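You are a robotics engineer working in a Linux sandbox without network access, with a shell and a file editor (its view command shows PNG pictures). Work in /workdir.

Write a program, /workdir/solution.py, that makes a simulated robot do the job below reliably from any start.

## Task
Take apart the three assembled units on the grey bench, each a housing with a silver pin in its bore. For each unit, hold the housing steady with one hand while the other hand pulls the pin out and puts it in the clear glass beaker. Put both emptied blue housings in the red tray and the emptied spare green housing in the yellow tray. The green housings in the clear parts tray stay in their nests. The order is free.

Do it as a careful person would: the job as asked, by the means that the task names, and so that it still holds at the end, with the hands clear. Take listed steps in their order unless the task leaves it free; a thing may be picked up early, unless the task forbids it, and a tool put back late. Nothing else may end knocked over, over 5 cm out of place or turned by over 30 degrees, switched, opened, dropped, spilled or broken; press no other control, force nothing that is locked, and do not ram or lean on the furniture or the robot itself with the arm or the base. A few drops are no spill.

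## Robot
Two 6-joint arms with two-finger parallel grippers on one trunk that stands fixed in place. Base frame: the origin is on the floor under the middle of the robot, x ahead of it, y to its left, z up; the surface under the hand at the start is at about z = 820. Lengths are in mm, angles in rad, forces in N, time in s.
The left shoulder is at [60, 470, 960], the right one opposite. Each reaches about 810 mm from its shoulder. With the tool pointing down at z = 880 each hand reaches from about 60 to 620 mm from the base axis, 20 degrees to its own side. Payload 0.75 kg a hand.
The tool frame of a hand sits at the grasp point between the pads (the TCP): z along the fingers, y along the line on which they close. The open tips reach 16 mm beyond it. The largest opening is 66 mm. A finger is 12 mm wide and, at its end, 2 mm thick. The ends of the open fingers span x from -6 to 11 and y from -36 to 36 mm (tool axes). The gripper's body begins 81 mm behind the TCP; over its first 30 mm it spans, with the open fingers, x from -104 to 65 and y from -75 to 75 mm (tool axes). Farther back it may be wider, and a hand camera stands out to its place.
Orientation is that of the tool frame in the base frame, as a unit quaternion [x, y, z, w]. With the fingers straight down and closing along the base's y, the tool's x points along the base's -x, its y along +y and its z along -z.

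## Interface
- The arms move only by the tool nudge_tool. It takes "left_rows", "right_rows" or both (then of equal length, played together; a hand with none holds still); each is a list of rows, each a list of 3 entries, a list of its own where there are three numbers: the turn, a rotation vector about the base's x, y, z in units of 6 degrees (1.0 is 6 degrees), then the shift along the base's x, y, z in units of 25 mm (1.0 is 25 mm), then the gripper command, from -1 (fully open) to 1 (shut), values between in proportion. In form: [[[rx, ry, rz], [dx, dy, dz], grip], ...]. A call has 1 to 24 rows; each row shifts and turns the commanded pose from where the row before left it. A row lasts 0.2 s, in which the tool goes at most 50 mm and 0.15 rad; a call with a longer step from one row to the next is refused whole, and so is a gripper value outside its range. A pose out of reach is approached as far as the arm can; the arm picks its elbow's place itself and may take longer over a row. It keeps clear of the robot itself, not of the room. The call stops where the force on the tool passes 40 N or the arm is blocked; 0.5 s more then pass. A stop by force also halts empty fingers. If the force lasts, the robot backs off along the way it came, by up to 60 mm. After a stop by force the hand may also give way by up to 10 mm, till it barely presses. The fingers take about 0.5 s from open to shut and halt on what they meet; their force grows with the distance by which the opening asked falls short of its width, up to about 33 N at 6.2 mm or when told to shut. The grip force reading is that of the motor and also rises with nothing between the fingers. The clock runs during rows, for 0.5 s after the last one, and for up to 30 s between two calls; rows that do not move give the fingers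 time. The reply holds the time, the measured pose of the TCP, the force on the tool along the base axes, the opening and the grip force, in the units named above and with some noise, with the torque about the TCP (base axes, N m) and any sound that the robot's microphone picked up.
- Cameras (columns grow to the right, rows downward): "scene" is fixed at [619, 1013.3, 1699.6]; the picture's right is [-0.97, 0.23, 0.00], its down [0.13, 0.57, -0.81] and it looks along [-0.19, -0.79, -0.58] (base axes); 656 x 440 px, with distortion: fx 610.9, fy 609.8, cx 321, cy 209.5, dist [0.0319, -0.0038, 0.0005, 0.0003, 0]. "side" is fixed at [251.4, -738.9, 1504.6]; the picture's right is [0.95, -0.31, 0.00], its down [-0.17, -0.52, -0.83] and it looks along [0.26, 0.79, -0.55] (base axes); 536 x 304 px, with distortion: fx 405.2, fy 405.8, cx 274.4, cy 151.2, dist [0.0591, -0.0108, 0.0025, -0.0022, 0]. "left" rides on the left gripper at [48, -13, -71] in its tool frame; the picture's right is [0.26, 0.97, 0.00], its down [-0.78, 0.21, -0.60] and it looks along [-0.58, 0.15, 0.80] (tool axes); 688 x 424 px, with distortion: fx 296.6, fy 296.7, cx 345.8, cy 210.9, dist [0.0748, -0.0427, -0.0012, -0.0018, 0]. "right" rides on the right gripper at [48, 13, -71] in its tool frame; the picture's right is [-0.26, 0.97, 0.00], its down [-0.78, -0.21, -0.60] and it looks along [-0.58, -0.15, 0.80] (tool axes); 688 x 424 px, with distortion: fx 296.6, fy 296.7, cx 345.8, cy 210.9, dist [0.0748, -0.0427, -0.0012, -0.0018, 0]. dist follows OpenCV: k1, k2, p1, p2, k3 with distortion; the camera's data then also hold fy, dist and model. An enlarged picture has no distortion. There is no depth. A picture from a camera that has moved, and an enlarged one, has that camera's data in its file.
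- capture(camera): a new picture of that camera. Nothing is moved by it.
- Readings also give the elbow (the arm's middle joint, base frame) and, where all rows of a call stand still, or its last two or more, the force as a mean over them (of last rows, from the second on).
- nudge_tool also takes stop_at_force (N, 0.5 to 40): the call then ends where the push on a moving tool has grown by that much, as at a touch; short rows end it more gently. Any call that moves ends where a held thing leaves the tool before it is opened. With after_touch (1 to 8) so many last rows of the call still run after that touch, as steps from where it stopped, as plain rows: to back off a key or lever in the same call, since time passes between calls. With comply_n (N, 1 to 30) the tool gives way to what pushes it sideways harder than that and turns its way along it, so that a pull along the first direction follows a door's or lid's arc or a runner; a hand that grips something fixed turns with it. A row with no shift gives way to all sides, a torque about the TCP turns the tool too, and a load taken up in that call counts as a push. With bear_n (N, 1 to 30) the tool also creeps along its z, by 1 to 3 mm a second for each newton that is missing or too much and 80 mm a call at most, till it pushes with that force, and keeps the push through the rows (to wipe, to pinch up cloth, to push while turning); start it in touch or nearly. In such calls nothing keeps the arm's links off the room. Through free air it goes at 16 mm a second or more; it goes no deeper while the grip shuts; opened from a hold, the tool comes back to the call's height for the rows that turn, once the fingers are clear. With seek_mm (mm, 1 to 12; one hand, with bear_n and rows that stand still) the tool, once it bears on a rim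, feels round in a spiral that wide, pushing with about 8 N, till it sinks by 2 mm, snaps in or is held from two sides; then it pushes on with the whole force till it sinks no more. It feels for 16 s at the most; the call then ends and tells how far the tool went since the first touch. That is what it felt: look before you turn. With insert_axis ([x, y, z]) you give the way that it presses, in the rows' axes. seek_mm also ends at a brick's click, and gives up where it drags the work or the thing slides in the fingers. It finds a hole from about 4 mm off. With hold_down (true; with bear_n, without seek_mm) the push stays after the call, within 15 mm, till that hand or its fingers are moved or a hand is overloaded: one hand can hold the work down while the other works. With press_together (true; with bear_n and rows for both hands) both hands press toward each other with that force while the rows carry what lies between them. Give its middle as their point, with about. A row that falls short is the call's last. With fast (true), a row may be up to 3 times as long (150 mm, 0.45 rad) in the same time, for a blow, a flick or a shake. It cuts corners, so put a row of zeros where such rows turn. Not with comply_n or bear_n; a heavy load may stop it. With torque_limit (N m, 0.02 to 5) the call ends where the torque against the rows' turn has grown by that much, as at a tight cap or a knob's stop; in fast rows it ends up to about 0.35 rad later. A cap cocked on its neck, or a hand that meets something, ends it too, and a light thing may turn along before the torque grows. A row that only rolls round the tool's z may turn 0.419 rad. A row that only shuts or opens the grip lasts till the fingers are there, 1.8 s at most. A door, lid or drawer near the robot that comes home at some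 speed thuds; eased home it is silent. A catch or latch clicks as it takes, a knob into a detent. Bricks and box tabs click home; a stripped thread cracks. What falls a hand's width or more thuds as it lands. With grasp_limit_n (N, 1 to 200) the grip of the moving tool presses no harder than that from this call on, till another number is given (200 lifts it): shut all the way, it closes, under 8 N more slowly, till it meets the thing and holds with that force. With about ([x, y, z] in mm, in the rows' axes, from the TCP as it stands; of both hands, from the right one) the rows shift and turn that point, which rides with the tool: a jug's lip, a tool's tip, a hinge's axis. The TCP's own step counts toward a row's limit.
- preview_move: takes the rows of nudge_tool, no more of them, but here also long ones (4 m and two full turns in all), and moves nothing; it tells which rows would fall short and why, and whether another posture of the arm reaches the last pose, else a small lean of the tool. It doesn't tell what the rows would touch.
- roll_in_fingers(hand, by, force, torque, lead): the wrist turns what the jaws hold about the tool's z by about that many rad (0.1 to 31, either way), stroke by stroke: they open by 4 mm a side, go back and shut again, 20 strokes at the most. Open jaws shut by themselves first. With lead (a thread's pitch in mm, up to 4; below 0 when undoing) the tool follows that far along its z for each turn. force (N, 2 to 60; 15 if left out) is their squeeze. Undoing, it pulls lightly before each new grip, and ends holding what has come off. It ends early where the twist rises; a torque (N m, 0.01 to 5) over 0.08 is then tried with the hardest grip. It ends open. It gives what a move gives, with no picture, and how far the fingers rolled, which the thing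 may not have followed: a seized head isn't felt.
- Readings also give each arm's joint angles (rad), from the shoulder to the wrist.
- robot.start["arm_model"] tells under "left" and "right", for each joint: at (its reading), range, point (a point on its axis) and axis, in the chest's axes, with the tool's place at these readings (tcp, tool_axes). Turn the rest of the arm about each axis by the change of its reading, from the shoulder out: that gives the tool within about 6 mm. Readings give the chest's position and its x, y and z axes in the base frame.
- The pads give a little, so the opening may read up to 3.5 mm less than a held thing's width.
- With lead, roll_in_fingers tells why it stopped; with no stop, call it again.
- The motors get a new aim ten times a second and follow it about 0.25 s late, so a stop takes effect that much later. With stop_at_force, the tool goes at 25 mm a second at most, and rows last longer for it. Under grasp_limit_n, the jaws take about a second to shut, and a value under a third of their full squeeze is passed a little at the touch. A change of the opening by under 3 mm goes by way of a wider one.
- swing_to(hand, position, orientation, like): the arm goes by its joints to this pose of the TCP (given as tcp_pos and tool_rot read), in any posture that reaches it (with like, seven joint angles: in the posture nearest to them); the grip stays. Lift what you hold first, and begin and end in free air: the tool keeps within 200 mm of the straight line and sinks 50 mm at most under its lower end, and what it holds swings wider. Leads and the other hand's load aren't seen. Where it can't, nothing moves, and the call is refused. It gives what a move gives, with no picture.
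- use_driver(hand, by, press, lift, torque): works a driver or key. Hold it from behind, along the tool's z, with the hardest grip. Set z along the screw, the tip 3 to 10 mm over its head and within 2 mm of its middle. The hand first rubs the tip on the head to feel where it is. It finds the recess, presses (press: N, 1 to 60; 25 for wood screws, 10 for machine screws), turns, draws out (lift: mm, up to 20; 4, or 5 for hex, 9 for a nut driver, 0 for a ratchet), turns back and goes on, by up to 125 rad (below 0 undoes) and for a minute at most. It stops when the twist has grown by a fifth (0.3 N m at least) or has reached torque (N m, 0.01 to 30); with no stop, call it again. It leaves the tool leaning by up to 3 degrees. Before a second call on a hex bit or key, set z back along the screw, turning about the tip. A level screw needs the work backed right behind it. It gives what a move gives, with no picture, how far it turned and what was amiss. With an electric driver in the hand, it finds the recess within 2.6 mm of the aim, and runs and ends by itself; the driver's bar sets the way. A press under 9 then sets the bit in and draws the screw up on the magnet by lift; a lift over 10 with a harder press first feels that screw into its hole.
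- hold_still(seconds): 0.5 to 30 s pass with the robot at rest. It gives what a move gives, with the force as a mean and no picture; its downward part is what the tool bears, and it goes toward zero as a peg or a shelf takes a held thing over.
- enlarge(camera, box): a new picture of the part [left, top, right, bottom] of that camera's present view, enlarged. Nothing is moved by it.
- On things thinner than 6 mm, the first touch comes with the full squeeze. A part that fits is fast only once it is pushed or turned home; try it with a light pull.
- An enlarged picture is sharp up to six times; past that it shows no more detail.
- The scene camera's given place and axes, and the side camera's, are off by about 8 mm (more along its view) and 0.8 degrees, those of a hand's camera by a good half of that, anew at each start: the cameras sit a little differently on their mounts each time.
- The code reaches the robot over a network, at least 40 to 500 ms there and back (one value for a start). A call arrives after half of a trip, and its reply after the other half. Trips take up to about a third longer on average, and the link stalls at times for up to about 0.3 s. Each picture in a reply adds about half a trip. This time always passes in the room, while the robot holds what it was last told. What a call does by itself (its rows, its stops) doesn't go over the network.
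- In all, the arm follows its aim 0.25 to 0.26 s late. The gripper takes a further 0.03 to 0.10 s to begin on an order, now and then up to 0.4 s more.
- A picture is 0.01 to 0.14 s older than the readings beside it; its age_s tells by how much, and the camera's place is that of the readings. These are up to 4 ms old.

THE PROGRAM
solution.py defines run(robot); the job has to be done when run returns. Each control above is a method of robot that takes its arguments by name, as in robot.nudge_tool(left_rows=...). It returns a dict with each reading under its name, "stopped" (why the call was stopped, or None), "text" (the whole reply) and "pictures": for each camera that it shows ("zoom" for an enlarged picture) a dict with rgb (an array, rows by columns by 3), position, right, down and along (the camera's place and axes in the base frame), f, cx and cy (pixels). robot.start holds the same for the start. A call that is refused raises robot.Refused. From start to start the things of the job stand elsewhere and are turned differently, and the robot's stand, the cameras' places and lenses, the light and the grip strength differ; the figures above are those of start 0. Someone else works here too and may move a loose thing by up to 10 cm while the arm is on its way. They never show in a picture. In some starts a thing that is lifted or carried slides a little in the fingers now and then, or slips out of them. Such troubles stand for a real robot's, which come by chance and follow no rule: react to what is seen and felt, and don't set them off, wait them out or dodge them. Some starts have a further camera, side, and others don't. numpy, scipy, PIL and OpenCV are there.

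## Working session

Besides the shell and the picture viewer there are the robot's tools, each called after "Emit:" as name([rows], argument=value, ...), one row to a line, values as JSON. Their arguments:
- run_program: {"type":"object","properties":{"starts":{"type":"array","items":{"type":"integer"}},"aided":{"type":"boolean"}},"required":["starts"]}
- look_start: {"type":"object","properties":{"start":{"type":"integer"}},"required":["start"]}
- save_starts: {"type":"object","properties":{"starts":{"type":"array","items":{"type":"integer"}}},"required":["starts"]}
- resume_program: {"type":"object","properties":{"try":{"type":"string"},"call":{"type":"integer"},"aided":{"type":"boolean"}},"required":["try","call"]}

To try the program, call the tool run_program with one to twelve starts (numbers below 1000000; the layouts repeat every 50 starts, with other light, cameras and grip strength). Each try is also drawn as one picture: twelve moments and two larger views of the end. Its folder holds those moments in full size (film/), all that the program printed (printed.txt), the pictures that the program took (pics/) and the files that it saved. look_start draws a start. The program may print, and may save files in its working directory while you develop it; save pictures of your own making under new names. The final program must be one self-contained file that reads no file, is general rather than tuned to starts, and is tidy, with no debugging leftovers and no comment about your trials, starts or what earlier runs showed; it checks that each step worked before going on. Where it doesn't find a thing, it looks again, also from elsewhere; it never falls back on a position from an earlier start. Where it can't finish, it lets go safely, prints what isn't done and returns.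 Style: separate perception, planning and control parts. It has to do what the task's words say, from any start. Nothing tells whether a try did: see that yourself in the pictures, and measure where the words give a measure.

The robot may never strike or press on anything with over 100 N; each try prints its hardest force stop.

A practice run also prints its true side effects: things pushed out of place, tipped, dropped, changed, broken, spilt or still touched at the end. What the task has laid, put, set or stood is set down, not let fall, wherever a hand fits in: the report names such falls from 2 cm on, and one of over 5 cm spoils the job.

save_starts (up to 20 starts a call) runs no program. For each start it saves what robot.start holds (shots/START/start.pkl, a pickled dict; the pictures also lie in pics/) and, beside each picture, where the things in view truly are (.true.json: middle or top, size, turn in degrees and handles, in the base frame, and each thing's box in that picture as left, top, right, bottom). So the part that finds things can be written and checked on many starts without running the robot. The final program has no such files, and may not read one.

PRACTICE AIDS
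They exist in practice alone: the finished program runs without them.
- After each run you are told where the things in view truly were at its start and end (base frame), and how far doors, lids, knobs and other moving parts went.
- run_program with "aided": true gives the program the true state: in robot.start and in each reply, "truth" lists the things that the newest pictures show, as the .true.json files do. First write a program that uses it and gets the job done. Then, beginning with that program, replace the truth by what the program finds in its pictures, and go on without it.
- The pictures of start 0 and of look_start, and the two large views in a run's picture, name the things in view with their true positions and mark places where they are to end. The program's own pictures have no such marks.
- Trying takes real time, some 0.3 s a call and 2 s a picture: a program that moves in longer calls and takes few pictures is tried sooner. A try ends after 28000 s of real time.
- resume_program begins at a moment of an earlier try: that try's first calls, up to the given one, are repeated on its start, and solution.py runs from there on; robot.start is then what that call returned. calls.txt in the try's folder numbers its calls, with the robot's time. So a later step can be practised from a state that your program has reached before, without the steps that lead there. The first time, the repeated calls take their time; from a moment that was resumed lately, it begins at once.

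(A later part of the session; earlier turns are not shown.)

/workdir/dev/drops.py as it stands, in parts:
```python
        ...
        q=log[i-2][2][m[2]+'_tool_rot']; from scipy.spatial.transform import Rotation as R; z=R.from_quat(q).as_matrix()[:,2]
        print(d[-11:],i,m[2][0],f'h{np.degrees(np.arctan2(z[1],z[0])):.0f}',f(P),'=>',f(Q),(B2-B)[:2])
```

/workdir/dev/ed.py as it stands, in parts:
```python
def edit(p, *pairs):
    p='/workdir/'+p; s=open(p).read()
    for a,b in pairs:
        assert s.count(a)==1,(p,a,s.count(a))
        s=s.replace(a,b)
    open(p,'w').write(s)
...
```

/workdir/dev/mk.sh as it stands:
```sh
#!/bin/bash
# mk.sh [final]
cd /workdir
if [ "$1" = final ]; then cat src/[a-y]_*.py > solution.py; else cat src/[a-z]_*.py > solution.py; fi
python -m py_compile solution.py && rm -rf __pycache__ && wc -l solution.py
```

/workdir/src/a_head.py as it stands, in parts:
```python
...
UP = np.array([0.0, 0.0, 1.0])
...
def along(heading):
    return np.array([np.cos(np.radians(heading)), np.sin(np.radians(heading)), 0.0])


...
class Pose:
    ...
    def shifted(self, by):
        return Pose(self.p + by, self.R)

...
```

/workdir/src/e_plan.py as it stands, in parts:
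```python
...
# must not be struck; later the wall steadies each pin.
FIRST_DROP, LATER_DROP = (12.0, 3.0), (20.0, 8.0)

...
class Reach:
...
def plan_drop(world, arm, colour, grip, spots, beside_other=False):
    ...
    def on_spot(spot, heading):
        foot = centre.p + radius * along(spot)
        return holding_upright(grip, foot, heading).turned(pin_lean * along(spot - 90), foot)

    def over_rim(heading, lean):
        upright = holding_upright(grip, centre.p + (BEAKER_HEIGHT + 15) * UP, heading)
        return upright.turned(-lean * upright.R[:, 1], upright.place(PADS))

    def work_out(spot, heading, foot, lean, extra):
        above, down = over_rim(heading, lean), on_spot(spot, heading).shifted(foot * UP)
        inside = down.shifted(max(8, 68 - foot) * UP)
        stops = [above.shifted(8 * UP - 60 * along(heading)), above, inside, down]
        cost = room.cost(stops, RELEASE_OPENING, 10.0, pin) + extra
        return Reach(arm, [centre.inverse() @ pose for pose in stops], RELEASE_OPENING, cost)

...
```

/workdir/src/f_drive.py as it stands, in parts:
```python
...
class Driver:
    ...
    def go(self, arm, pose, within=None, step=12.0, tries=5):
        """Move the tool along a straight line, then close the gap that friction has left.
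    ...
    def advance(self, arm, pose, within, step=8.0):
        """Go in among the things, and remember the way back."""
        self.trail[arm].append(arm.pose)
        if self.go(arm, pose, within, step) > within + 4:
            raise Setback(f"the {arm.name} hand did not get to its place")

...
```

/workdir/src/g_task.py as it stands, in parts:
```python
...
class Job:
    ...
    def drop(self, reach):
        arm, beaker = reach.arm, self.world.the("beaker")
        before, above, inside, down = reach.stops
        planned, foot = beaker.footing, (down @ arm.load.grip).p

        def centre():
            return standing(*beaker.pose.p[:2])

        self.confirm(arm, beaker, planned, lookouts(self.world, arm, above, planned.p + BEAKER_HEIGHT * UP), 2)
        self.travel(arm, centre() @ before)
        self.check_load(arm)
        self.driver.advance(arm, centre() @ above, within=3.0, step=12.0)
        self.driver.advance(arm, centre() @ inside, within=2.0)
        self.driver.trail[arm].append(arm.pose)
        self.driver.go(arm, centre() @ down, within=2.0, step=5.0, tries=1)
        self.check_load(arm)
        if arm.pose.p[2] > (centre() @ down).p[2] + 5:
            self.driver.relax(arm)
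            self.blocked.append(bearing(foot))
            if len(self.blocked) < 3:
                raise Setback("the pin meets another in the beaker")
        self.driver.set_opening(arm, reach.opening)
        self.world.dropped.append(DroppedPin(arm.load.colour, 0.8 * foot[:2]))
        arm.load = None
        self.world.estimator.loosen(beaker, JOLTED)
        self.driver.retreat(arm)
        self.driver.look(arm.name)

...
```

View /workdir/dev/m.png

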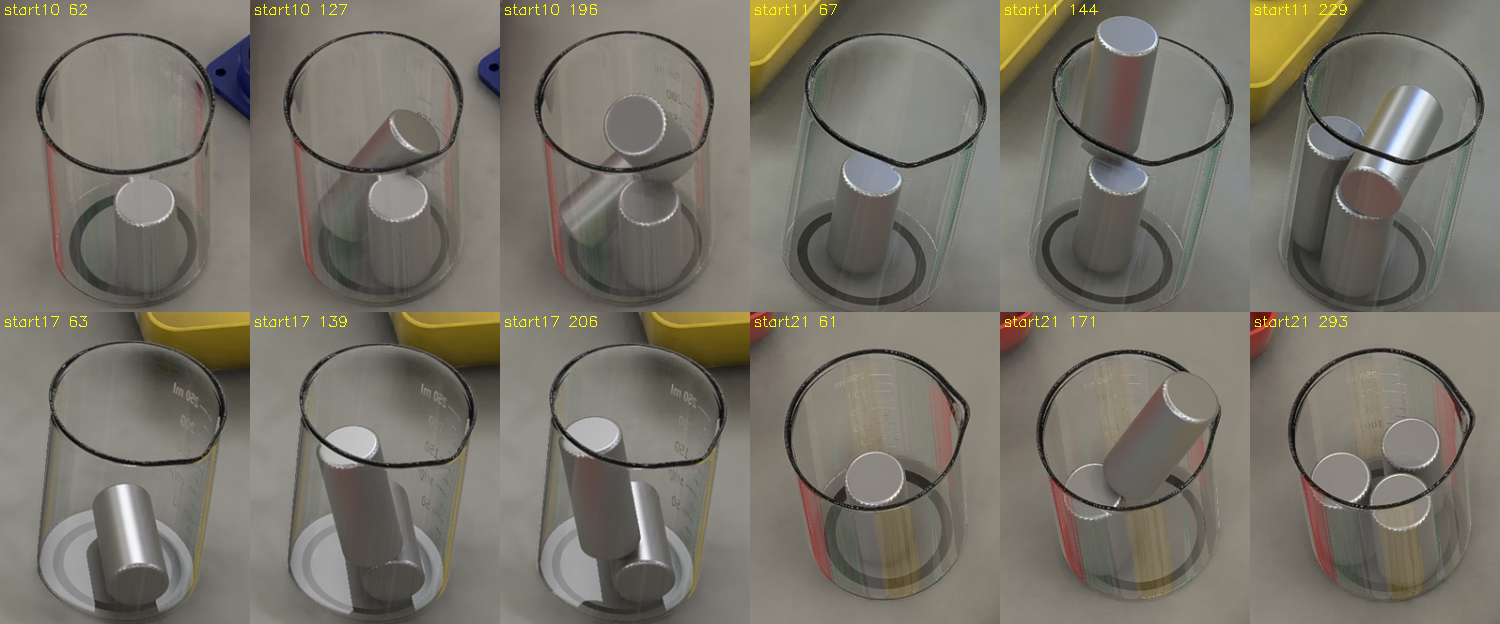

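```bash
cd /workdir; python - <<'E'
import sys; sys.path.insert(0,'dev'); from ed import *
edit('src/e_plan.py',("FIRST_DROP, LATER_DROP = (12.0, 3.0), (20.0, 8.0)","FIRST_DROP, LATER_DROP = (20.5, 5.0), (20.5, 7.0)\nWALL_PUSH = 2.5"),
("""        above, down = over_rim(heading, lean), on_spot(spot, heading).shifted(foot * UP)
""","""        above, down = over_rim(heading, lean), on_spot(spot, heading).shifted(foot * UP + WALL_PUSH * along(spot))
"""))
edit('src/g_task.py',("""        self.driver.advance(arm, centre() @ inside, within=2.0)
        self.driver.trail[arm].append(arm.pose)
        self.driver.go(arm, centre() @ down, within=2.0, step=5.0, tries=1)
""","""        self.driver.trail[arm].append(arm.pose)
        if self.driver.go(arm, centre() @ inside, within=2.0, step=8.0, tries=2) < 6:
            self.driver.trail[arm].append(arm.pose)
            self.driver.go(arm, centre() @ down, within=2.0, step=5.0, tries=1)
"""))
edit('dev/drops.py',("f(Q),(B2-B)[:2])","f(Q),(B2-B)[:2],'bt',[t['tilt'] for t in A if t['name']=='lab beaker'][0])"))
E
dev/mk.sh
```

```text
2067 solution.py
```

Emit:
run_program(starts=[22,23,24,25,26,27,28,29,60,61,62,67], aided=true)

```text
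start 22: the program ran to its end; ended at 415 s after 201 calls; force stops 0; side effects: none; picture: runs/020_start22/film.png
truly, at the start (base frame, mm): bearing housing middle [460.0, -150.0, 831.0], turned -90.0 degrees; aluminium pin middle [460.0, -150.0, 848.0], turned -90.0 degrees; lab beaker middle [625.0, 16.0, 867.0], turned 0.0 degrees; bearing housing middle [460.0, -20.0, 831.0], turned -90.0 degrees; aluminium pin middle [460.0, -20.0, 848.0], turned -90.0 degrees; spare bearing housing middle [460.0, 110.0, 830.0], turned -90.0 degrees; short aluminium pin middle [460.0, 110.0, 844.0], turned -90.0 degrees; reject tray middle [672.0, -185.0, 837.0], turned -66.0 degrees; hold tray middle [700.0, 195.0, 837.0], turned -56.0 degrees; inspect button middle [655.0, 312.0, 880.0], slid to -0.0 (shut 0.0, open 4.0)
truly, at the end (base frame, mm): bearing housing middle [631.0, -204.0, 835.0], turned -80.0 degrees; aluminium pin middle [647.0, -5.0, 852.0], turned -64.0 degrees; lab beaker middle [632.0, 8.0, 867.0], turned -7.0 degrees; bearing housing middle [696.0, -174.0, 835.0], turned -180.0 degrees; aluminium pin middle [636.0, 25.0, 852.0], turned -39.0 degrees; spare bearing housing middle [678.0, 182.0, 834.0], turned -99.0 degrees; reject tray middle [672.0, -185.0, 837.0], turned -66.0 degrees; hold tray middle [700.0, 195.0, 837.0], turned -56.0 degrees
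truly, parts that move: inspect button slides from 0 (shut) to 4 (open) mm: -0 at the start, -0 to -0 on the way, -0 at the end; recipe dial turns from -45 (shut) to 45 (open) degrees: -45 at the start, -45 to -45 on the way, -45 at the end; beacon switch turns from 0 (shut) to 90 (open) degrees: 90 at the start, 90 to 90 on the way, 90 at the end; camera switch turns from 0 (shut) to 90 (open) degrees: 90 at the start, 90 to 90 on the way, 90 at the end
PINS ['r20 z32 t0', 'r17 z32 t0', 'r16 z28 t0']
[]

start 23: the program ran to its end; ended at 461 s after 232 calls; force stops 0; side effects: none; picture: runs/020_start23/film.png
truly, at the start (base frame, mm): bearing housing middle [460.0, -200.0, 831.0], turned -90.0 degrees; aluminium pin middle [460.0, -200.0, 848.0], turned -90.0 degrees; lab beaker middle [561.0, -48.0, 867.0], turned 2.0 degrees; bearing housing middle [460.0, -70.0, 831.0], turned -90.0 degrees; aluminium pin middle [460.0, -70.0, 848.0], turned -90.0 degrees; spare bearing housing middle [460.0, 60.0, 830.0], turned -90.0 degrees; short aluminium pin middle [460.0, 60.0, 844.0], turned -90.0 degrees; reject tray middle [617.0, -234.0, 837.0], turned -32.0 degrees; hold tray middle [678.0, 125.0, 837.0], turned 92.0 degrees
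truly, at the end (base frame, mm): bearing housing middle [632.0, -217.0, 835.0], turned -68.0 degrees; aluminium pin middle [546.0, -48.0, 852.0], turned -53.0 degrees; lab beaker middle [562.0, -52.0, 867.0], turned 8.0 degrees; bearing housing middle [595.0, -275.0, 835.0], turned -52.0 degrees; aluminium pin middle [569.0, -68.0, 852.0], turned -115.0 degrees; spare bearing housing middle [654.0, 113.0, 834.0], turned -117.0 degrees; short aluminium pin middle [571.0, -35.0, 848.0], turned -99.0 degrees; reject tray middle [617.0, -234.0, 837.0], turned -32.0 degrees; hold tray middle [678.0, 125.0, 837.0], turned 92.0 degrees
truly, parts that move: inspect button slides from 0 (shut) to 4 (open) mm: -0 at the start, -0 to -0 on the way, -0 at the end; recipe dial turns from -45 (shut) to 45 (open) degrees: -45 at the start, -45 to -45 on the way, -45 at the end; beacon switch turns from 0 (shut) to 90 (open) degrees: 90 at the start, 90 to 90 on the way, 90 at the end; camera switch turns from 0 (shut) to 90 (open) degrees: 90 at the start, 90 to 90 on the way, 90 at the end
PINS ['r16 z32 t0', 'r17 z32 t0', 'r19 z28 t0']
["[176] SETBACK the left hand's camera does not show the beaker", '[208] SETBACK the blue housing has been moved']

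start 24: the program ran to its end; ended at 449 s after 219 calls; force stops 0; side effects: none; picture: runs/020_start24/film.png
truly, at the start (base frame, mm): bearing housing middle [410.0, -150.0, 831.0], turned -90.0 degrees; aluminium pin middle [410.0, -150.0, 848.0], turned -90.0 degrees; lab beaker middle [624.0, -12.0, 867.0], turned -123.0 degrees; bearing housing middle [410.0, -20.0, 831.0], turned -90.0 degrees; aluminium pin middle [410.0, -20.0, 848.0], turned -90.0 degrees; spare bearing housing middle [410.0, 110.0, 830.0], turned -90.0 degrees; short aluminium pin middle [410.0, 110.0, 844.0], turned -90.0 degrees; reject tray middle [581.0, -186.0, 837.0], turned 79.0 degrees; hold tray middle [580.0, 177.0, 839.0], turned -58.0 degrees
truly, at the end (base frame, mm): bearing housing middle [609.0, -180.0, 835.0], turned -99.0 degrees; aluminium pin middle [622.0, -26.0, 877.0], turned -154.0 degrees; lab beaker middle [633.0, -10.0, 867.0], turned -118.0 degrees; bearing housing middle [538.0, -177.0, 835.0], turned 169.0 degrees; aluminium pin middle [648.0, -13.0, 875.0], turned -149.0 degrees; spare bearing housing middle [561.0, 164.0, 835.0], turned -75.0 degrees; reject tray middle [581.0, -186.0, 837.0], turned 79.0 degrees; hold tray middle [580.0, 177.0, 839.0], turned -58.0 degrees; laptop power plug middle [590.0, -347.0, 865.0], turned 90.0 degrees
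truly, parts that move: inspect button slides from 0 (shut) to 4 (open) mm: -0 at the start, -0 to -0 on the way, -0 at the end; recipe dial turns from -45 (shut) to 45 (open) degrees: -45 at the start, -45 to -45 on the way, -45 at the end; beacon switch turns from 0 (shut) to 90 (open) degrees: 90 at the start, 90 to 90 on the way, 90 at the end; camera switch turns from 0 (shut) to 90 (open) degrees: 90 at the start, 90 to 90 on the way, 90 at the end
PINS ['r19 z57 t12', 'r15 z55 t17', 'r7 z16 t90']
['[67] SETBACK the green housing is no longer before the left hand']

start 25: the program ran to its end; ended at 622 s after 303 calls; force stops 0; side effects: blue housing is still touched; picture: runs/020_start25/film.png
truly, at the start (base frame, mm): bearing housing middle [410.0, -200.0, 831.0], turned -90.0 degrees; aluminium pin middle [410.0, -200.0, 848.0], turned -90.0 degrees; lab beaker middle [674.0, -68.0, 867.0], turned 124.0 degrees; bearing housing middle [410.0, -70.0, 831.0], turned -90.0 degrees; aluminium pin middle [410.0, -70.0, 848.0], turned -90.0 degrees; spare bearing housing middle [410.0, 60.0, 830.0], turned -90.0 degrees; short aluminium pin middle [410.0, 60.0, 844.0], turned -90.0 degrees; reject tray middle [612.0, -232.0, 837.0], turned 96.0 degrees; hold tray middle [581.0, 92.0, 837.0], turned 83.0 degrees; laptop power plug middle [590.0, -397.0, 865.0], turned 90.0 degrees; inspect button middle [605.0, 262.0, 880.0], slid to -0.0 (shut 0.0, open 4.0)
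truly, at the end (base frame, mm): bearing housing middle [644.0, -242.0, 835.0], turned 161.0 degrees; aluminium pin middle [680.0, -57.0, 852.0], turned -136.0 degrees; lab beaker middle [680.0, -71.0, 867.0], turned 118.0 degrees; bearing housing middle [568.0, -238.0, 835.0], turned -114.0 degrees; aluminium pin middle [695.0, -79.0, 852.0], turned -152.0 degrees; spare bearing housing middle [556.0, 83.0, 834.0], turned -98.0 degrees; short aluminium pin middle [668.0, -82.0, 848.0], turned -133.0 degrees; reject tray middle [612.0, -231.0, 837.0], turned 96.0 degrees; hold tray middle [581.0, 92.0, 837.0], turned 83.0 degrees; laptop power plug middle [590.0, -397.0, 865.0], turned 90.0 degrees; camera data plug middle [590.0, -483.0, 877.0], turned 90.0 degrees; bearing housing middle [822.0, -31.0, 897.0], turned -90.0 degrees; camera data cord middle [818.0, -485.0, 871.0]; laptop power cord middle [858.0, -457.0, 869.0]; bearing housing middle [822.0, 49.0, 897.0], turned -90.0 degrees; bearing housing middle [921.0, -31.0, 897.0], turned -90.0 degrees
truly, parts that move: inspect button slides from 0 (shut) to 4 (open) mm: -0 at the start, -0 to -0 on the way, -0 at the end; recipe dial turns from -45 (shut) to 45 (open) degrees: -45 at the start, -45 to -45 on the way, -45 at the end; beacon switch turns from 0 (shut) to 90 (open) degrees: 90 at the start, 90 to 90 on the way, 90 at the end; camera switch turns from 0 (shut) to 90 (open) degrees: 90 at the start, 90 to 90 on the way, 90 at the end
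PINS ['r14 z32 t0', 'r17 z32 t0', 'r16 z28 t0']
['[195] SETBACK the right hand missed the housing', '[222] SETBACK the right hand did not get to its place', '[238] SETBACK the right hand did not get to its place', '[254] SETBACK the right hand did not get to its place', '[271] SETBACK the right hand did not get to its place', '[287] SETBACK the right hand did not get to its place', '[303] SETBACK the right hand did not get to its place']

start 26: the program ran to its end; ended at 446 s after 244 calls; force stops 0; side effects: none; picture: runs/020_start26/film.png
truly, at the start (base frame, mm): bearing housing middle [410.0, -150.0, 831.0], turned -90.0 degrees; aluminium pin middle [410.0, -150.0, 848.0], turned -90.0 degrees; lab beaker middle [621.0, -21.0, 867.0], turned -143.0 degrees; bearing housing middle [410.0, -20.0, 831.0], turned -90.0 degrees; aluminium pin middle [410.0, -20.0, 848.0], turned -90.0 degrees; spare bearing housing middle [410.0, 110.0, 830.0], turned -90.0 degrees; short aluminium pin middle [410.0, 110.0, 844.0], turned -90.0 degrees; reject tray middle [591.0, -191.0, 837.0], turned 100.0 degrees; hold tray middle [597.0, 157.0, 837.0], turned 147.0 degrees; laptop power plug middle [590.0, -347.0, 865.0], turned 90.0 degrees; camera data plug middle [590.0, -433.0, 877.0], turned 90.0 degrees; inspect button middle [605.0, 312.0, 880.0], slid to -0.0 (shut 0.0, open 4.0)
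truly, at the end (base frame, mm): bearing housing middle [618.0, -186.0, 835.0], turned -86.0 degrees; aluminium pin middle [638.0, -32.0, 899.0], turned -177.0 degrees; lab beaker middle [629.0, -16.0, 867.0], turned -151.0 degrees; bearing housing middle [547.0, -200.0, 835.0], turned -94.0 degrees; aluminium pin middle [616.0, -20.0, 896.0], turned -137.0 degrees; spare bearing housing middle [583.0, 137.0, 834.0], turned -77.0 degrees; short aluminium pin middle [640.0, -3.0, 848.0], turned -132.0 degrees; reject tray middle [591.0, -191.0, 837.0], turned 100.0 degrees; hold tray middle [597.0, 157.0, 837.0], turned 147.0 degrees; laptop power plug middle [590.0, -347.0, 865.0], turned 90.0 degrees
truly, parts that move: inspect button slides from 0 (shut) to 4 (open) mm: -0 at the start, -0 to -0 on the way, -0 at the end; recipe dial turns from -45 (shut) to 45 (open) degrees: -45 at the start, -45 to -45 on the way, -45 at the end; beacon switch turns from 0 (shut) to 90 (open) degrees: 90 at the start, 90 to 90 on the way, 90 at the end; camera switch turns from 0 (shut) to 90 (open) degrees: 90 at the start, 90 to 90 on the way, 90 at the end
PINS ['r18 z79 t16', 'r14 z76 t20', 'r17 z28 t0']
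['[163] SETBACK the blue housing has been moved', '[193] SETBACK the pin meets another in the beaker']

start 27: the program ran to its end; ended at 424 s after 233 calls; force stops 0; side effects: none; picture: runs/020_start27/film.png
truly, at the start (base frame, mm): bearing housing middle [410.0, -150.0, 831.0], turned -90.0 degrees; aluminium pin middle [410.0, -150.0, 848.0], turned -90.0 degrees; lab beaker middle [501.0, 9.0, 867.0], turned 94.0 degrees; bearing housing middle [410.0, -20.0, 831.0], turned -90.0 degrees; aluminium pin middle [410.0, -20.0, 848.0], turned -90.0 degrees; spare bearing housing middle [410.0, 110.0, 830.0], turned -90.0 degrees; short aluminium pin middle [410.0, 110.0, 844.0], turned -90.0 degrees; reject tray middle [562.0, -234.0, 839.0], turned -83.0 degrees; hold tray middle [670.0, 147.0, 837.0], turned -155.0 degrees; laptop power plug middle [590.0, -347.0, 865.0], turned 90.0 degrees; camera data plug middle [590.0, -433.0, 877.0], turned 90.0 degrees; inspect button middle [605.0, 312.0, 880.0], slid to -0.0 (shut 0.0, open 4.0)
truly, at the end (base frame, mm): bearing housing middle [588.0, -231.0, 837.0], turned -122.0 degrees; aluminium pin middle [494.0, -14.0, 852.0], turned -105.0 degrees; lab beaker middle [490.0, 1.0, 867.0], turned 91.0 degrees; bearing housing middle [519.0, -241.0, 837.0], turned -82.0 degrees; aluminium pin middle [480.0, 12.0, 855.0], turned -115.0 degrees; spare bearing housing middle [682.0, 151.0, 834.0], turned -137.0 degrees; short aluminium pin middle [508.0, 6.0, 848.0], turned -114.0 degrees; reject tray middle [562.0, -234.0, 838.0], turned -83.0 degrees; hold tray middle [670.0, 147.0, 837.0], turned -155.0 degrees; inspect button middle [605.0, 312.0, 880.0], slid to -0.0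 (shut 0.0, open 4.0)
truly, parts that move: inspect button slides from 0 (shut) to 4 (open) mm: -0 at the start, -0 to -0 on the way, -0 at the end; recipe dial turns from -45 (shut) to 45 (open) degrees: -45 at the start, -45 to -45 on the way, -45 at the end; beacon switch turns from 0 (shut) to 90 (open) degrees: 90 at the start, 90 to 90 on the way, 90 at the end; camera switch turns from 0 (shut) to 90 (open) degrees: 90 at the start, 90 to 90 on the way, 90 at the end
PINS ['r16 z32 t0', 'r15 z35 t30', 'r19 z28 t0']
['[122] SETBACK the pin meets another in the beaker']

start 28: the program ran to its end; ended at 411 s after 249 calls; force stops 1, the hardest at 40 N; side effects: none; picture: runs/020_start28/film.png
truly, at the start (base frame, mm): bearing housing middle [360.0, -200.0, 831.0], turned -90.0 degrees; aluminium pin middle [360.0, -200.0, 848.0], turned -90.0 degrees; lab beaker middle [664.0, -80.0, 867.0], turned 2.0 degrees; bearing housing middle [360.0, -70.0, 831.0], turned -90.0 degrees; aluminium pin middle [360.0, -70.0, 848.0], turned -90.0 degrees; spare bearing housing middle [360.0, 60.0, 830.0], turned -90.0 degrees; short aluminium pin middle [360.0, 60.0, 844.0], turned -90.0 degrees; reject tray middle [516.0, -187.0, 837.0], turned -10.0 degrees; hold tray middle [631.0, 76.0, 837.0], turned -14.0 degrees; laptop power plug middle [540.0, -397.0, 865.0], turned 90.0 degrees; camera data plug middle [540.0, -483.0, 877.0], turned 90.0 degrees; inspect button middle [555.0, 262.0, 880.0], slid to -0.0 (shut 0.0, open 4.0); recipe dial middle [555.0, 317.0, 880.0], turned to -45.0 degrees (shut -45.0, open 45.0)
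truly, at the end (base frame, mm): bearing housing middle [520.0, -164.0, 835.0], turned -94.0 degrees; aluminium pin middle [694.0, -96.0, 899.0], turned -130.0 degrees; lab beaker middle [681.0, -109.0, 867.0], turned 13.0 degrees; bearing housing middle [510.0, -233.0, 835.0], turned -94.0 degrees; aluminium pin middle [684.0, -122.0, 897.0], turned 159.0 degrees; spare bearing housing middle [640.0, 100.0, 834.0], turned 13.0 degrees; short aluminium pin middle [668.0, -98.0, 848.0], turned -126.0 degrees; reject tray middle [516.0, -187.0, 837.0], turned -10.0 degrees; hold tray middle [631.0, 76.0, 837.0], turned -14.0 degrees; inspect button middle [555.0, 262.0, 880.0], slid to -0.0 (shut 0.0, open 4.0); recipe dial middle [555.0, 317.0, 880.0], turned to -45.0 degrees (shut -45.0, open 45.0); beacon switch middle [555.0, 372.0, 880.0], turned to 90.0 degrees (shut 0.0, open 90.0); laptop power plug middle [540.0, -397.0, 865.0], turned 90.0 degrees; camera switch middle [555.0, 425.0, 880.0], turned to 90.0 degrees (shut 0.0, open 90.0)
truly, parts that move: inspect button slides from 0 (shut) to 4 (open) mm: -0 at the start, -0 to -0 on the way, -0 at the end; recipe dial turns from -45 (shut) to 45 (open) degrees: -45 at the start, -45 to -45 on the way, -45 at the end; beacon switch turns from 0 (shut) to 90 (open) degrees: 90 at the start, 90 to 90 on the way, 90 at the end; camera switch turns from 0 (shut) to 90 (open) degrees: 90 at the start, 90 to 90 on the way, 90 at the end
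PINS ['r18 z79 t23', 'r13 z77 t17', 'r17 z28 t0']
['[181] SETBACK the pin meets another in the beaker', '[196] STOP stopped in row 3 (right hand): the force on the tool passed its limit at 40 N (', '[204] SETBACK the pin meets another in the beaker']

start 29: the program ran to its end; ended at 388 s after 227 calls; force stops 0; side effects: none; picture: runs/020_start29/film.png
truly, at the start (base frame, mm): bearing housing middle [410.0, -100.0, 831.0], turned -90.0 degrees; aluminium pin middle [410.0, -100.0, 848.0], turned -90.0 degrees; lab beaker middle [611.0, 38.0, 867.0], turned 127.0 degrees; bearing housing middle [410.0, 30.0, 831.0], turned -90.0 degrees; aluminium pin middle [410.0, 30.0, 848.0], turned -90.0 degrees; spare bearing housing middle [410.0, 160.0, 830.0], turned -90.0 degrees; short aluminium pin middle [410.0, 160.0, 844.0], turned -90.0 degrees; reject tray middle [616.0, -141.0, 837.0], turned 166.0 degrees; hold tray middle [640.0, 200.0, 837.0], turned -107.0 degrees; inspect button middle [605.0, 362.0, 880.0], slid to -0.0 (shut 0.0, open 4.0); laptop power plug middle [590.0, -297.0, 865.0], turned 90.0 degrees; recipe dial middle [605.0, 417.0, 880.0], turned to -45.0 degrees (shut -45.0, open 45.0)
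truly, at the end (base frame, mm): bearing housing middle [640.0, -100.0, 835.0], turned -24.0 degrees; aluminium pin middle [612.0, 23.0, 852.0], turned -35.0 degrees; lab beaker middle [605.0, 37.0, 867.0], turned 128.0 degrees; bearing housing middle [610.0, -167.0, 835.0], turned -116.0 degrees; aluminium pin middle [587.0, 42.0, 852.0], turned -54.0 degrees; spare bearing housing middle [618.0, 206.0, 834.0], turned -79.0 degrees; short aluminium pin middle [615.0, 52.0, 848.0], turned -80.0 degrees; reject tray middle [616.0, -141.0, 837.0], turned 166.0 degrees; hold tray middle [640.0, 200.0, 837.0], turned -107.0 degrees; laptop power plug middle [590.0, -297.0, 865.0], turned 90.0 degrees
truly, parts that move: inspect button slides from 0 (shut) to 4 (open) mm: -0 at the start, -0 to -0 on the way, -0 at the end; recipe dial turns from -45 (shut) to 45 (open) degrees: -45 at the start, -45 to -45 on the way, -45 at the end; beacon switch turns from 0 (shut) to 90 (open) degrees: 90 at the start, 90 to 90 on the way, 90 at the end; camera switch turns from 0 (shut) to 90 (open) degrees: 90 at the start, 90 to 90 on the way, 90 at the end
PINS ['r16 z32 t0', 'r19 z32 t0', 'r18 z28 t0']
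["[174] SETBACK the left hand's camera does not show the beaker"]

start 60: the program ran to its end; ended at 370 s after 204 calls; force stops 0; side effects: none; picture: runs/020_start60/film.png
truly, at the start (base frame, mm): bearing housing middle [410.0, -150.0, 831.0], turned -90.0 degrees; aluminium pin middle [410.0, -150.0, 848.0], turned -90.0 degrees; lab beaker middle [513.0, 1.0, 867.0], turned -87.0 degrees; bearing housing middle [410.0, -20.0, 831.0], turned -90.0 degrees; aluminium pin middle [410.0, -20.0, 848.0], turned -90.0 degrees; spare bearing housing middle [410.0, 110.0, 830.0], turned -90.0 degrees; short aluminium pin middle [410.0, 110.0, 844.0], turned -90.0 degrees; reject tray middle [564.0, -193.0, 839.0], turned -134.0 degrees; hold tray middle [654.0, 150.0, 837.0], turned -172.0 degrees
truly, at the end (base frame, mm): bearing housing middle [546.0, -179.0, 836.0], turned -96.0 degrees; aluminium pin middle [513.0, -12.0, 876.0], turned -110.0 degrees; lab beaker middle [518.0, 8.0, 867.0], turned -92.0 degrees; bearing housing middle [602.0, -217.0, 837.0], turned -133.0 degrees; spare bearing housing middle [652.0, 175.0, 834.0], turned -11.0 degrees; reject tray middle [564.0, -193.0, 839.0], turned -134.0 degrees; hold tray middle [654.0, 150.0, 837.0], turned -172.0 degrees; laptop power plug middle [590.0, -347.0, 865.0], turned 90.0 degrees
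truly, parts that move: inspect button slides from 0 (shut) to 4 (open) mm: -0 at the start, -0 to -0 on the way, -0 at the end; recipe dial turns from -45 (shut) to 45 (open) degrees: -45 at the start, -45 to -45 on the way, -45 at the end; beacon switch turns from 0 (shut) to 90 (open) degrees: 90 at the start, 90 to 90 on the way, 90 at the end; camera switch turns from 0 (shut) to 90 (open) degrees: 90 at the start, 90 to 90 on the way, 90 at the end
PINS ['r21 z56 t9', 'r18 z33 t1', 'r2 z16 t90']
[]

start 61: the program ran to its end; ended at 386 s after 224 calls; force stops 0; side effects: none; picture: runs/020_start61/film.png
truly, at the start (base frame, mm): bearing housing middle [360.0, -150.0, 831.0], turned -90.0 degrees; aluminium pin middle [360.0, -150.0, 848.0], turned -90.0 degrees; lab beaker middle [574.0, -46.0, 867.0], turned 83.0 degrees; bearing housing middle [360.0, -20.0, 831.0], turned -90.0 degrees; aluminium pin middle [360.0, -20.0, 848.0], turned -90.0 degrees; spare bearing housing middle [360.0, 110.0, 830.0], turned -90.0 degrees; short aluminium pin middle [360.0, 110.0, 844.0], turned -90.0 degrees; reject tray middle [550.0, -170.0, 837.0], turned -90.0 degrees; hold tray middle [557.0, 148.0, 837.0], turned -39.0 degrees; inspect button middle [555.0, 312.0, 880.0], slid to -0.0 (shut 0.0, open 4.0); laptop power plug middle [540.0, -347.0, 865.0], turned 90.0 degrees; recipe dial middle [555.0, 367.0, 880.0], turned to -45.0 degrees (shut -45.0, open 45.0)
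truly, at the end (base frame, mm): bearing housing middle [600.0, -171.0, 835.0], turned -81.0 degrees; aluminium pin middle [571.0, -62.0, 852.0], turned -61.0 degrees; lab beaker middle [569.0, -47.0, 867.0], turned 86.0 degrees; bearing housing middle [508.0, -171.0, 835.0], turned -112.0 degrees; aluminium pin middle [551.0, -42.0, 852.0], turned -145.0 degrees; spare bearing housing middle [540.0, 129.0, 834.0], turned -76.0 degrees; short aluminium pin middle [581.0, -33.0, 848.0], turned -125.0 degrees; reject tray middle [550.0, -170.0, 837.0], turned -90.0 degrees; hold tray middle [557.0, 148.0, 837.0], turned -39.0 degrees; laptop power plug middle [540.0, -347.0, 865.0], turned 90.0 degrees; inspect button middle [555.0, 312.0, 880.0], slid to -0.0 (shut 0.0, open 4.0); recipe dial middle [555.0, 367.0, 880.0], turned to -45.0 degrees (shut -45.0, open 45.0); camera data plug middle [540.0, -433.0, 877.0], turned 90.0 degrees; beacon switch middle [555.0, 422.0, 880.0], turned to 90.0 degrees (shut 0.0, open 90.0)
truly, parts that move: inspect button slides from 0 (shut) to 4 (open) mm: -0 at the start, -0 to -0 on the way, -0 at the end; recipe dial turns from -45 (shut) to 45 (open) degrees: -45 at the start, -45 to -45 on the way, -45 at the end; beacon switch turns from 0 (shut) to 90 (open) degrees: 90 at the start, 90 to 90 on the way, 90 at the end; camera switch turns from 0 (shut) to 90 (open) degrees: 90 at the start, 90 to 90 on the way, 90 at the end
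PINS ['r15 z32 t0', 'r19 z32 t0', 'r18 z28 t0']
['[196] SETBACK the blue housing has been moved']

start 62: the program ran to its end; ended at 385 s after 224 calls; force stops 0; side effects: none; picture: runs/020_start62/film.png
truly, at the start (base frame, mm): bearing housing middle [360.0, -150.0, 831.0], turned -90.0 degrees; aluminium pin middle [360.0, -150.0, 848.0], turned -90.0 degrees; lab beaker middle [491.0, -45.0, 867.0], turned -174.0 degrees; bearing housing middle [360.0, -20.0, 831.0], turned -90.0 degrees; aluminium pin middle [360.0, -20.0, 848.0], turned -90.0 degrees; spare bearing housing middle [360.0, 110.0, 830.0], turned -90.0 degrees; short aluminium pin middle [360.0, 110.0, 844.0], turned -90.0 degrees; reject tray middle [583.0, -185.0, 837.0], turned 75.0 degrees; hold tray middle [515.0, 175.0, 837.0], turned 6.0 degrees; inspect button middle [555.0, 312.0, 880.0], slid to -0.0 (shut 0.0, open 4.0); laptop power plug middle [540.0, -347.0, 865.0], turned 90.0 degrees; recipe dial middle [555.0, 367.0, 880.0], turned to -45.0 degrees (shut -45.0, open 45.0)
truly, at the end (base frame, mm): bearing housing middle [562.0, -176.0, 835.0], turned -113.0 degrees; aluminium pin middle [473.0, -60.0, 852.0], turned -94.0 degrees; lab beaker middle [485.0, -45.0, 867.0], turned 178.0 degrees; bearing housing middle [632.0, -186.0, 835.0], turned -123.0 degrees; aluminium pin middle [472.0, -30.0, 852.0], turned -95.0 degrees; spare bearing housing middle [530.0, 151.0, 834.0], turned -74.0 degrees; short aluminium pin middle [500.0, -48.0, 848.0], turned -166.0 degrees; reject tray middle [583.0, -185.0, 837.0], turned 75.0 degrees; hold tray middle [515.0, 175.0, 837.0], turned 6.0 degrees; laptop power plug middle [540.0, -347.0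, 865.0], turned 90.0 degrees; inspect button middle [555.0, 312.0, 880.0], slid to -0.0 (shut 0.0, open 4.0); recipe dial middle [555.0, 367.0, 880.0], turned to -45.0 degrees (shut -45.0, open 45.0); camera data plug middle [540.0, -433.0, 877.0], turned 90.0 degrees; beacon switch middle [555.0, 422.0, 880.0], turned to 90.0 degrees (shut 0.0, open 90.0); camera switch middle [555.0, 475.0, 880.0], turned to 90.0 degrees (shut 0.0, open 90.0)
truly, parts that move: inspect button slides from 0 (shut) to 4 (open) mm: -0 at the start, -0 to -0 on the way, -0 at the end; recipe dial turns from -45 (shut) to 45 (open) degrees: -45 at the start, -45 to -45 on the way, -45 at the end; beacon switch turns from 0 (shut) to 90 (open) degrees: 90 at the start, 90 to 90 on the way, 90 at the end; camera switch turns from 0 (shut) to 90 (open) degrees: 90 at the start, 90 to 90 on the way, 90 at the end
PINS ['r19 z32 t0', 'r20 z32 t0', 'r15 z28 t0']
['[192] SETBACK the blue housing is no longer before the right hand']

start 67: the program ran to its end; ended at 497 s after 316 calls; force stops 0; side effects: none; picture: runs/020_start67/film.png
truly, at the start (base frame, mm): bearing housing middle [360.0, -100.0, 831.0], turned -90.0 degrees; aluminium pin middle [360.0, -100.0, 848.0], turned -90.0 degrees; lab beaker middle [584.0, 2.0, 867.0], turned 162.0 degrees; bearing housing middle [360.0, 30.0, 831.0], turned -90.0 degrees; aluminium pin middle [360.0, 30.0, 848.0], turned -90.0 degrees; spare bearing housing middle [360.0, 160.0, 830.0], turned -90.0 degrees; short aluminium pin middle [360.0, 160.0, 844.0], turned -90.0 degrees; reject tray middle [600.0, -162.0, 837.0], turned 95.0 degrees; hold tray middle [560.0, 219.0, 839.0], turned -45.0 degrees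; inspect button middle [555.0, 362.0, 880.0], slid to -0.0 (shut 0.0, open 4.0); laptop power plug middle [540.0, -297.0, 865.0], turned 90.0 degrees; recipe dial middle [555.0, 417.0, 880.0], turned to -45.0 degrees (shut -45.0, open 45.0)
truly, at the end (base frame, mm): bearing housing middle [553.0, -168.0, 835.0], turned -171.0 degrees; aluminium pin middle [623.0, 23.0, 852.0], turned -43.0 degrees; lab beaker middle [608.0, 23.0, 867.0], turned 171.0 degrees; bearing housing middle [624.0, -174.0, 835.0], turned 177.0 degrees; aluminium pin middle [601.0, 40.0, 852.0], turned -44.0 degrees; spare bearing housing middle [578.0, 238.0, 835.0], turned -69.0 degrees; reject tray middle [600.0, -162.0, 837.0], turned 95.0 degrees; hold tray middle [560.0, 219.0, 839.0], turned -45.0 degrees; laptop power plug middle [540.0, -297.0, 865.0], turned 90.0 degrees; camera data plug middle [540.0, -383.0, 877.0], turned 90.0 degrees; inspect button middle [555.0, 362.0, 880.0], slid to -0.0 (shut 0.0, open 4.0); recipe dial middle [555.0, 417.0, 880.0], turned to -45.0 degrees (shut -45.0, open 45.0)
truly, parts that move: inspect button slides from 0 (shut) to 4 (open) mm: -0 at the start, -0 to -0 on the way, -0 at the end; recipe dial turns from -45 (shut) to 45 (open) degrees: -45 at the start, -45 to -45 on the way, -45 at the end; beacon switch turns from 0 (shut) to 90 (open) degrees: 90 at the start, 90 to 90 on the way, 90 at the end; camera switch turns from 0 (shut) to 90 (open) degrees: 90 at the start, 90 to 90 on the way, 90 at the end
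PINS ['r15 z32 t0', 'r18 z32 t0', 'r15 z28 t0']
['[107] SETBACK the left hand did not get to its place', '[205] STOP stopped in row 8 (left hand): the held thing left the tool; the commanded pose ', '[205] SETBACK the left arm was stopped in row 8 (left hand): the held thing left the tool;', '[234] STOP stopped in row 8 (left hand): the held thing left the tool; the commanded pose ', '[234] SETBACK the left arm was stopped in row 8 (left hand): the held thing left the tool;']
```

```bash
cd /workdir; OMP_NUM_THREADS=1 timeout 500 python dev/drops.py 020
```

```text
020_start22 44 l h-40 a(r16 b-63 z78 t5) => a(r19 b-36 z32 t0) [ 1. -6.] bt 0
020_start22 104 l h-20 a(r18 b-41 z33 t0) a(r14 b45 z83 t7) => a(r19 b-43 z32 t0) a(r17 b77 z32 t0) [0. 0.] bt 0
020_start22 169 l h-68 a(r19 b-43 z32 t0) a(r17 b77 z32 t0) s(r16 b-153 z86 t7) => a(r20 b-41 z32 t0) a(r17 b77 z32 t0) s(r16 b-158 z28 t0) [-1.  0.] bt 0
020_start23 48 r h53 s(r17 b57 z73 t5) => s(r16 b52 z28 t0) [0. 4.] bt 0
020_start23 107 r h60 a(r16 b-63 z79 t7) s(r17 b57 z28 t0) => a(r17 b-65 z32 t0) s(r20 b63 z28 t0) [ 3. -7.] bt 0
020_start23 194 l h-48 a(r13 b151 z82 t7) a(r17 b-69 z32 t0) s(r19 b62 z28 t0) => a(r16 b166 z32 t0) a(r17 b-66 z32 t0) s(r19 b62 z28 t0) [-1.  0.] bt 0
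020_start24 50 r h50 s(r14 b56 z75 t6) => s(r5 b180 z16 t90) [3. 2.] bt 0
020_start24 118 r h17 a(r14 b-8 z78 t6) s(r4 b-146 z17 t90) => a(r16 b-15 z55 t17) s(r7 b153 z16 t90) [0. 0.] bt 0
020_start24 187 r h28 a(r16 b-145 z78 t7) a(r15 b-11 z55 t17) s(r7 b153 z16 t90) => a(r19 b-125 z57 t12) a(r15 b-11 z55 t17) s(r7 b153 z16 t90) [ 0. -1.] bt 0
020_start25 43 r h44 s(r16 b-125 z84 t5) => s(r17 b-140 z28 t0) [ 1. -3.] bt 0
020_start25 102 r h19 a(r15 b-28 z65 t7) s(r17 b-144 z28 t0) => a(r17 b-25 z32 t0) s(r18 b-146 z28 t0) [ 1. -1.] bt 0
020_start25 176 r h46 a(r18 b90 z80 t7) a(r17 b-25 z32 t0) s(r17 b-149 z28 t0) => a(r14 b90 z32 t0) a(r17 b-28 z32 t0) s(r16 b-137 z28 t0) [-1.  6.] bt 0
020_start26 46 r h50 s(r13 b58 z77 t6) => s(r3 b72 z28 t0) [4. 6.] bt 0
020_start26 113 r h31 a(r16 b-162 z81 t4) s(r4 b76 z28 t0) => a(r19 b-159 z80 t4) s(r4 b63 z28 t0) [-1.  0.] bt 0
020_start26 214 r h14 a(r14 b-36 z86 t9) a(r14 b-159 z76 t20) s(r16 b52 z28 t0) => a(r18 b-61 z79 t16) a(r14 b-163 z76 t20) s(r17 b50 z28 t0) [-1.  0.] bt 0
020_start27 60 r h60 s(r17 b50 z75 t5) => s(r4 b0 z28 t0) [5. 1.] bt 0
020_start27 142 r h54 a(r16 b176 z74 t6) s(r8 b30 z28 t0) => a(r15 b132 z35 t30) s(r17 b13 z28 t0) [-11.   0.] bt 0
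020_start27 198 l h-93 a(r14 b-90 z77 t8) a(r14 b135 z35 t30) s(r18 b16 z28 t0) => a(r16 b-75 z32 t0) a(r15 b132 z35 t30) s(r19 b16 z28 t0) [0. 0.] bt 0
020_start28 50 r h42 s(r15 b-106 z84 t5) => s(r6 b99 z28 t0) [ -2. -15.] bt 0
020_start28 113 r h15 a(r17 b-7 z82 t7) s(r8 b97 z28 t0) => a(r15 b-11 z76 t17) s(r17 b130 z28 t0) [1. 0.] bt 0
020_start28 223 r h36 a(r13 b4 z113 t40) a(r15 b-70 z79 t24) s(r19 b145 z33 t6) => a(r18 b45 z79 t23) a(r13 b-77 z77 t17) s(r17 b140 z28 t0) [ 1. -3.] bt 6
020_start29 47 l h-50 a(r14 b-54 z70 t5) => a(r16 b-75 z32 t0) [-1.  0.] bt 0
020_start29 117 l h-54 a(r15 b-67 z32 t0) a(r16 b165 z76 t10) => a(r16 b-63 z32 t0) a(r19 b164 z32 t0) [-3. -1.] bt 0
020_start29 191 l h-71 a(r16 b-63 z32 t0) a(r19 b164 z32 t0) s(r17 b57 z90 t7) => a(r16 b-63 z32 t0) a(r19 b164 z32 t0) s(r18 b56 z28 t0) [0. 0.] bt 0
020_start60 52 r h69 s(r15 b58 z71 t5) => s(r2 b63 z16 t90) [6. 5.] bt 0
020_start60 112 r h78 a(r12 b180 z81 t8) => a(r18 b180 z56 t3) [-1.  0.] bt 0
020_start60 171 r h68 a(r16 b-83 z81 t6) a(r17 b173 z32 t0) => a(r21 b-104 z56 t9) a(r18 b174 z33 t1) [1. 0.] bt 0
020_start61 49 r h54 s(r18 b63 z71 t6) => s(r15 b58 z28 t0) [-1.  1.] bt 0
020_start61 116 r h47 a(r14 b159 z78 t8) s(r16 b55 z28 t0) => a(r18 b164 z32 t0) s(r18 b45 z28 t0) [-4.  1.] bt 0
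020_start61 179 l h-59 a(r13 b-81 z76 t7) a(r18 b167 z32 t0) s(r18 b49 z28 t0) => a(r15 b-82 z32 t0) a(r19 b164 z32 t0) s(r18 b49 z28 t0) [-1. -1.] bt 0
020_start62 46 r h6 s(r16 b0 z69 t5) => s(r15 b0 z28 t0) [0. 0.] bt 0
020_start62 107 r h95 a(r15 b127 z77 t6) s(r15 b0 z28 t0) => a(r18 b135 z32 t0) s(r15 b-11 z28 t0) [-2.  4.] bt 0
020_start62 175 r h100 a(r12 b-132 z78 t7) a(r18 b131 z32 t0) s(r16 b-15 z28 t0) => a(r19 b-129 z32 t0) a(r20 b131 z32 t0) s(r15 b-11 z28 t0) [ 0. -1.] bt 0
020_start67 48 r h53 s(r17 b65 z79 t5) => s(r15 b-138 z28 t0) [ 7. 11.] bt 0
020_start67 145 l h-36 a(r14 b-12 z72 t7) => a(r16 b0 z32 t0) [5. 1.] bt 0
020_start67 274 l h-50 a(r16 b0 z32 t0) a(r14 b115 z76 t5) => a(r15 b0 z32 t0) a(r18 b112 z32 t0) [1. 0.] bt 0
```

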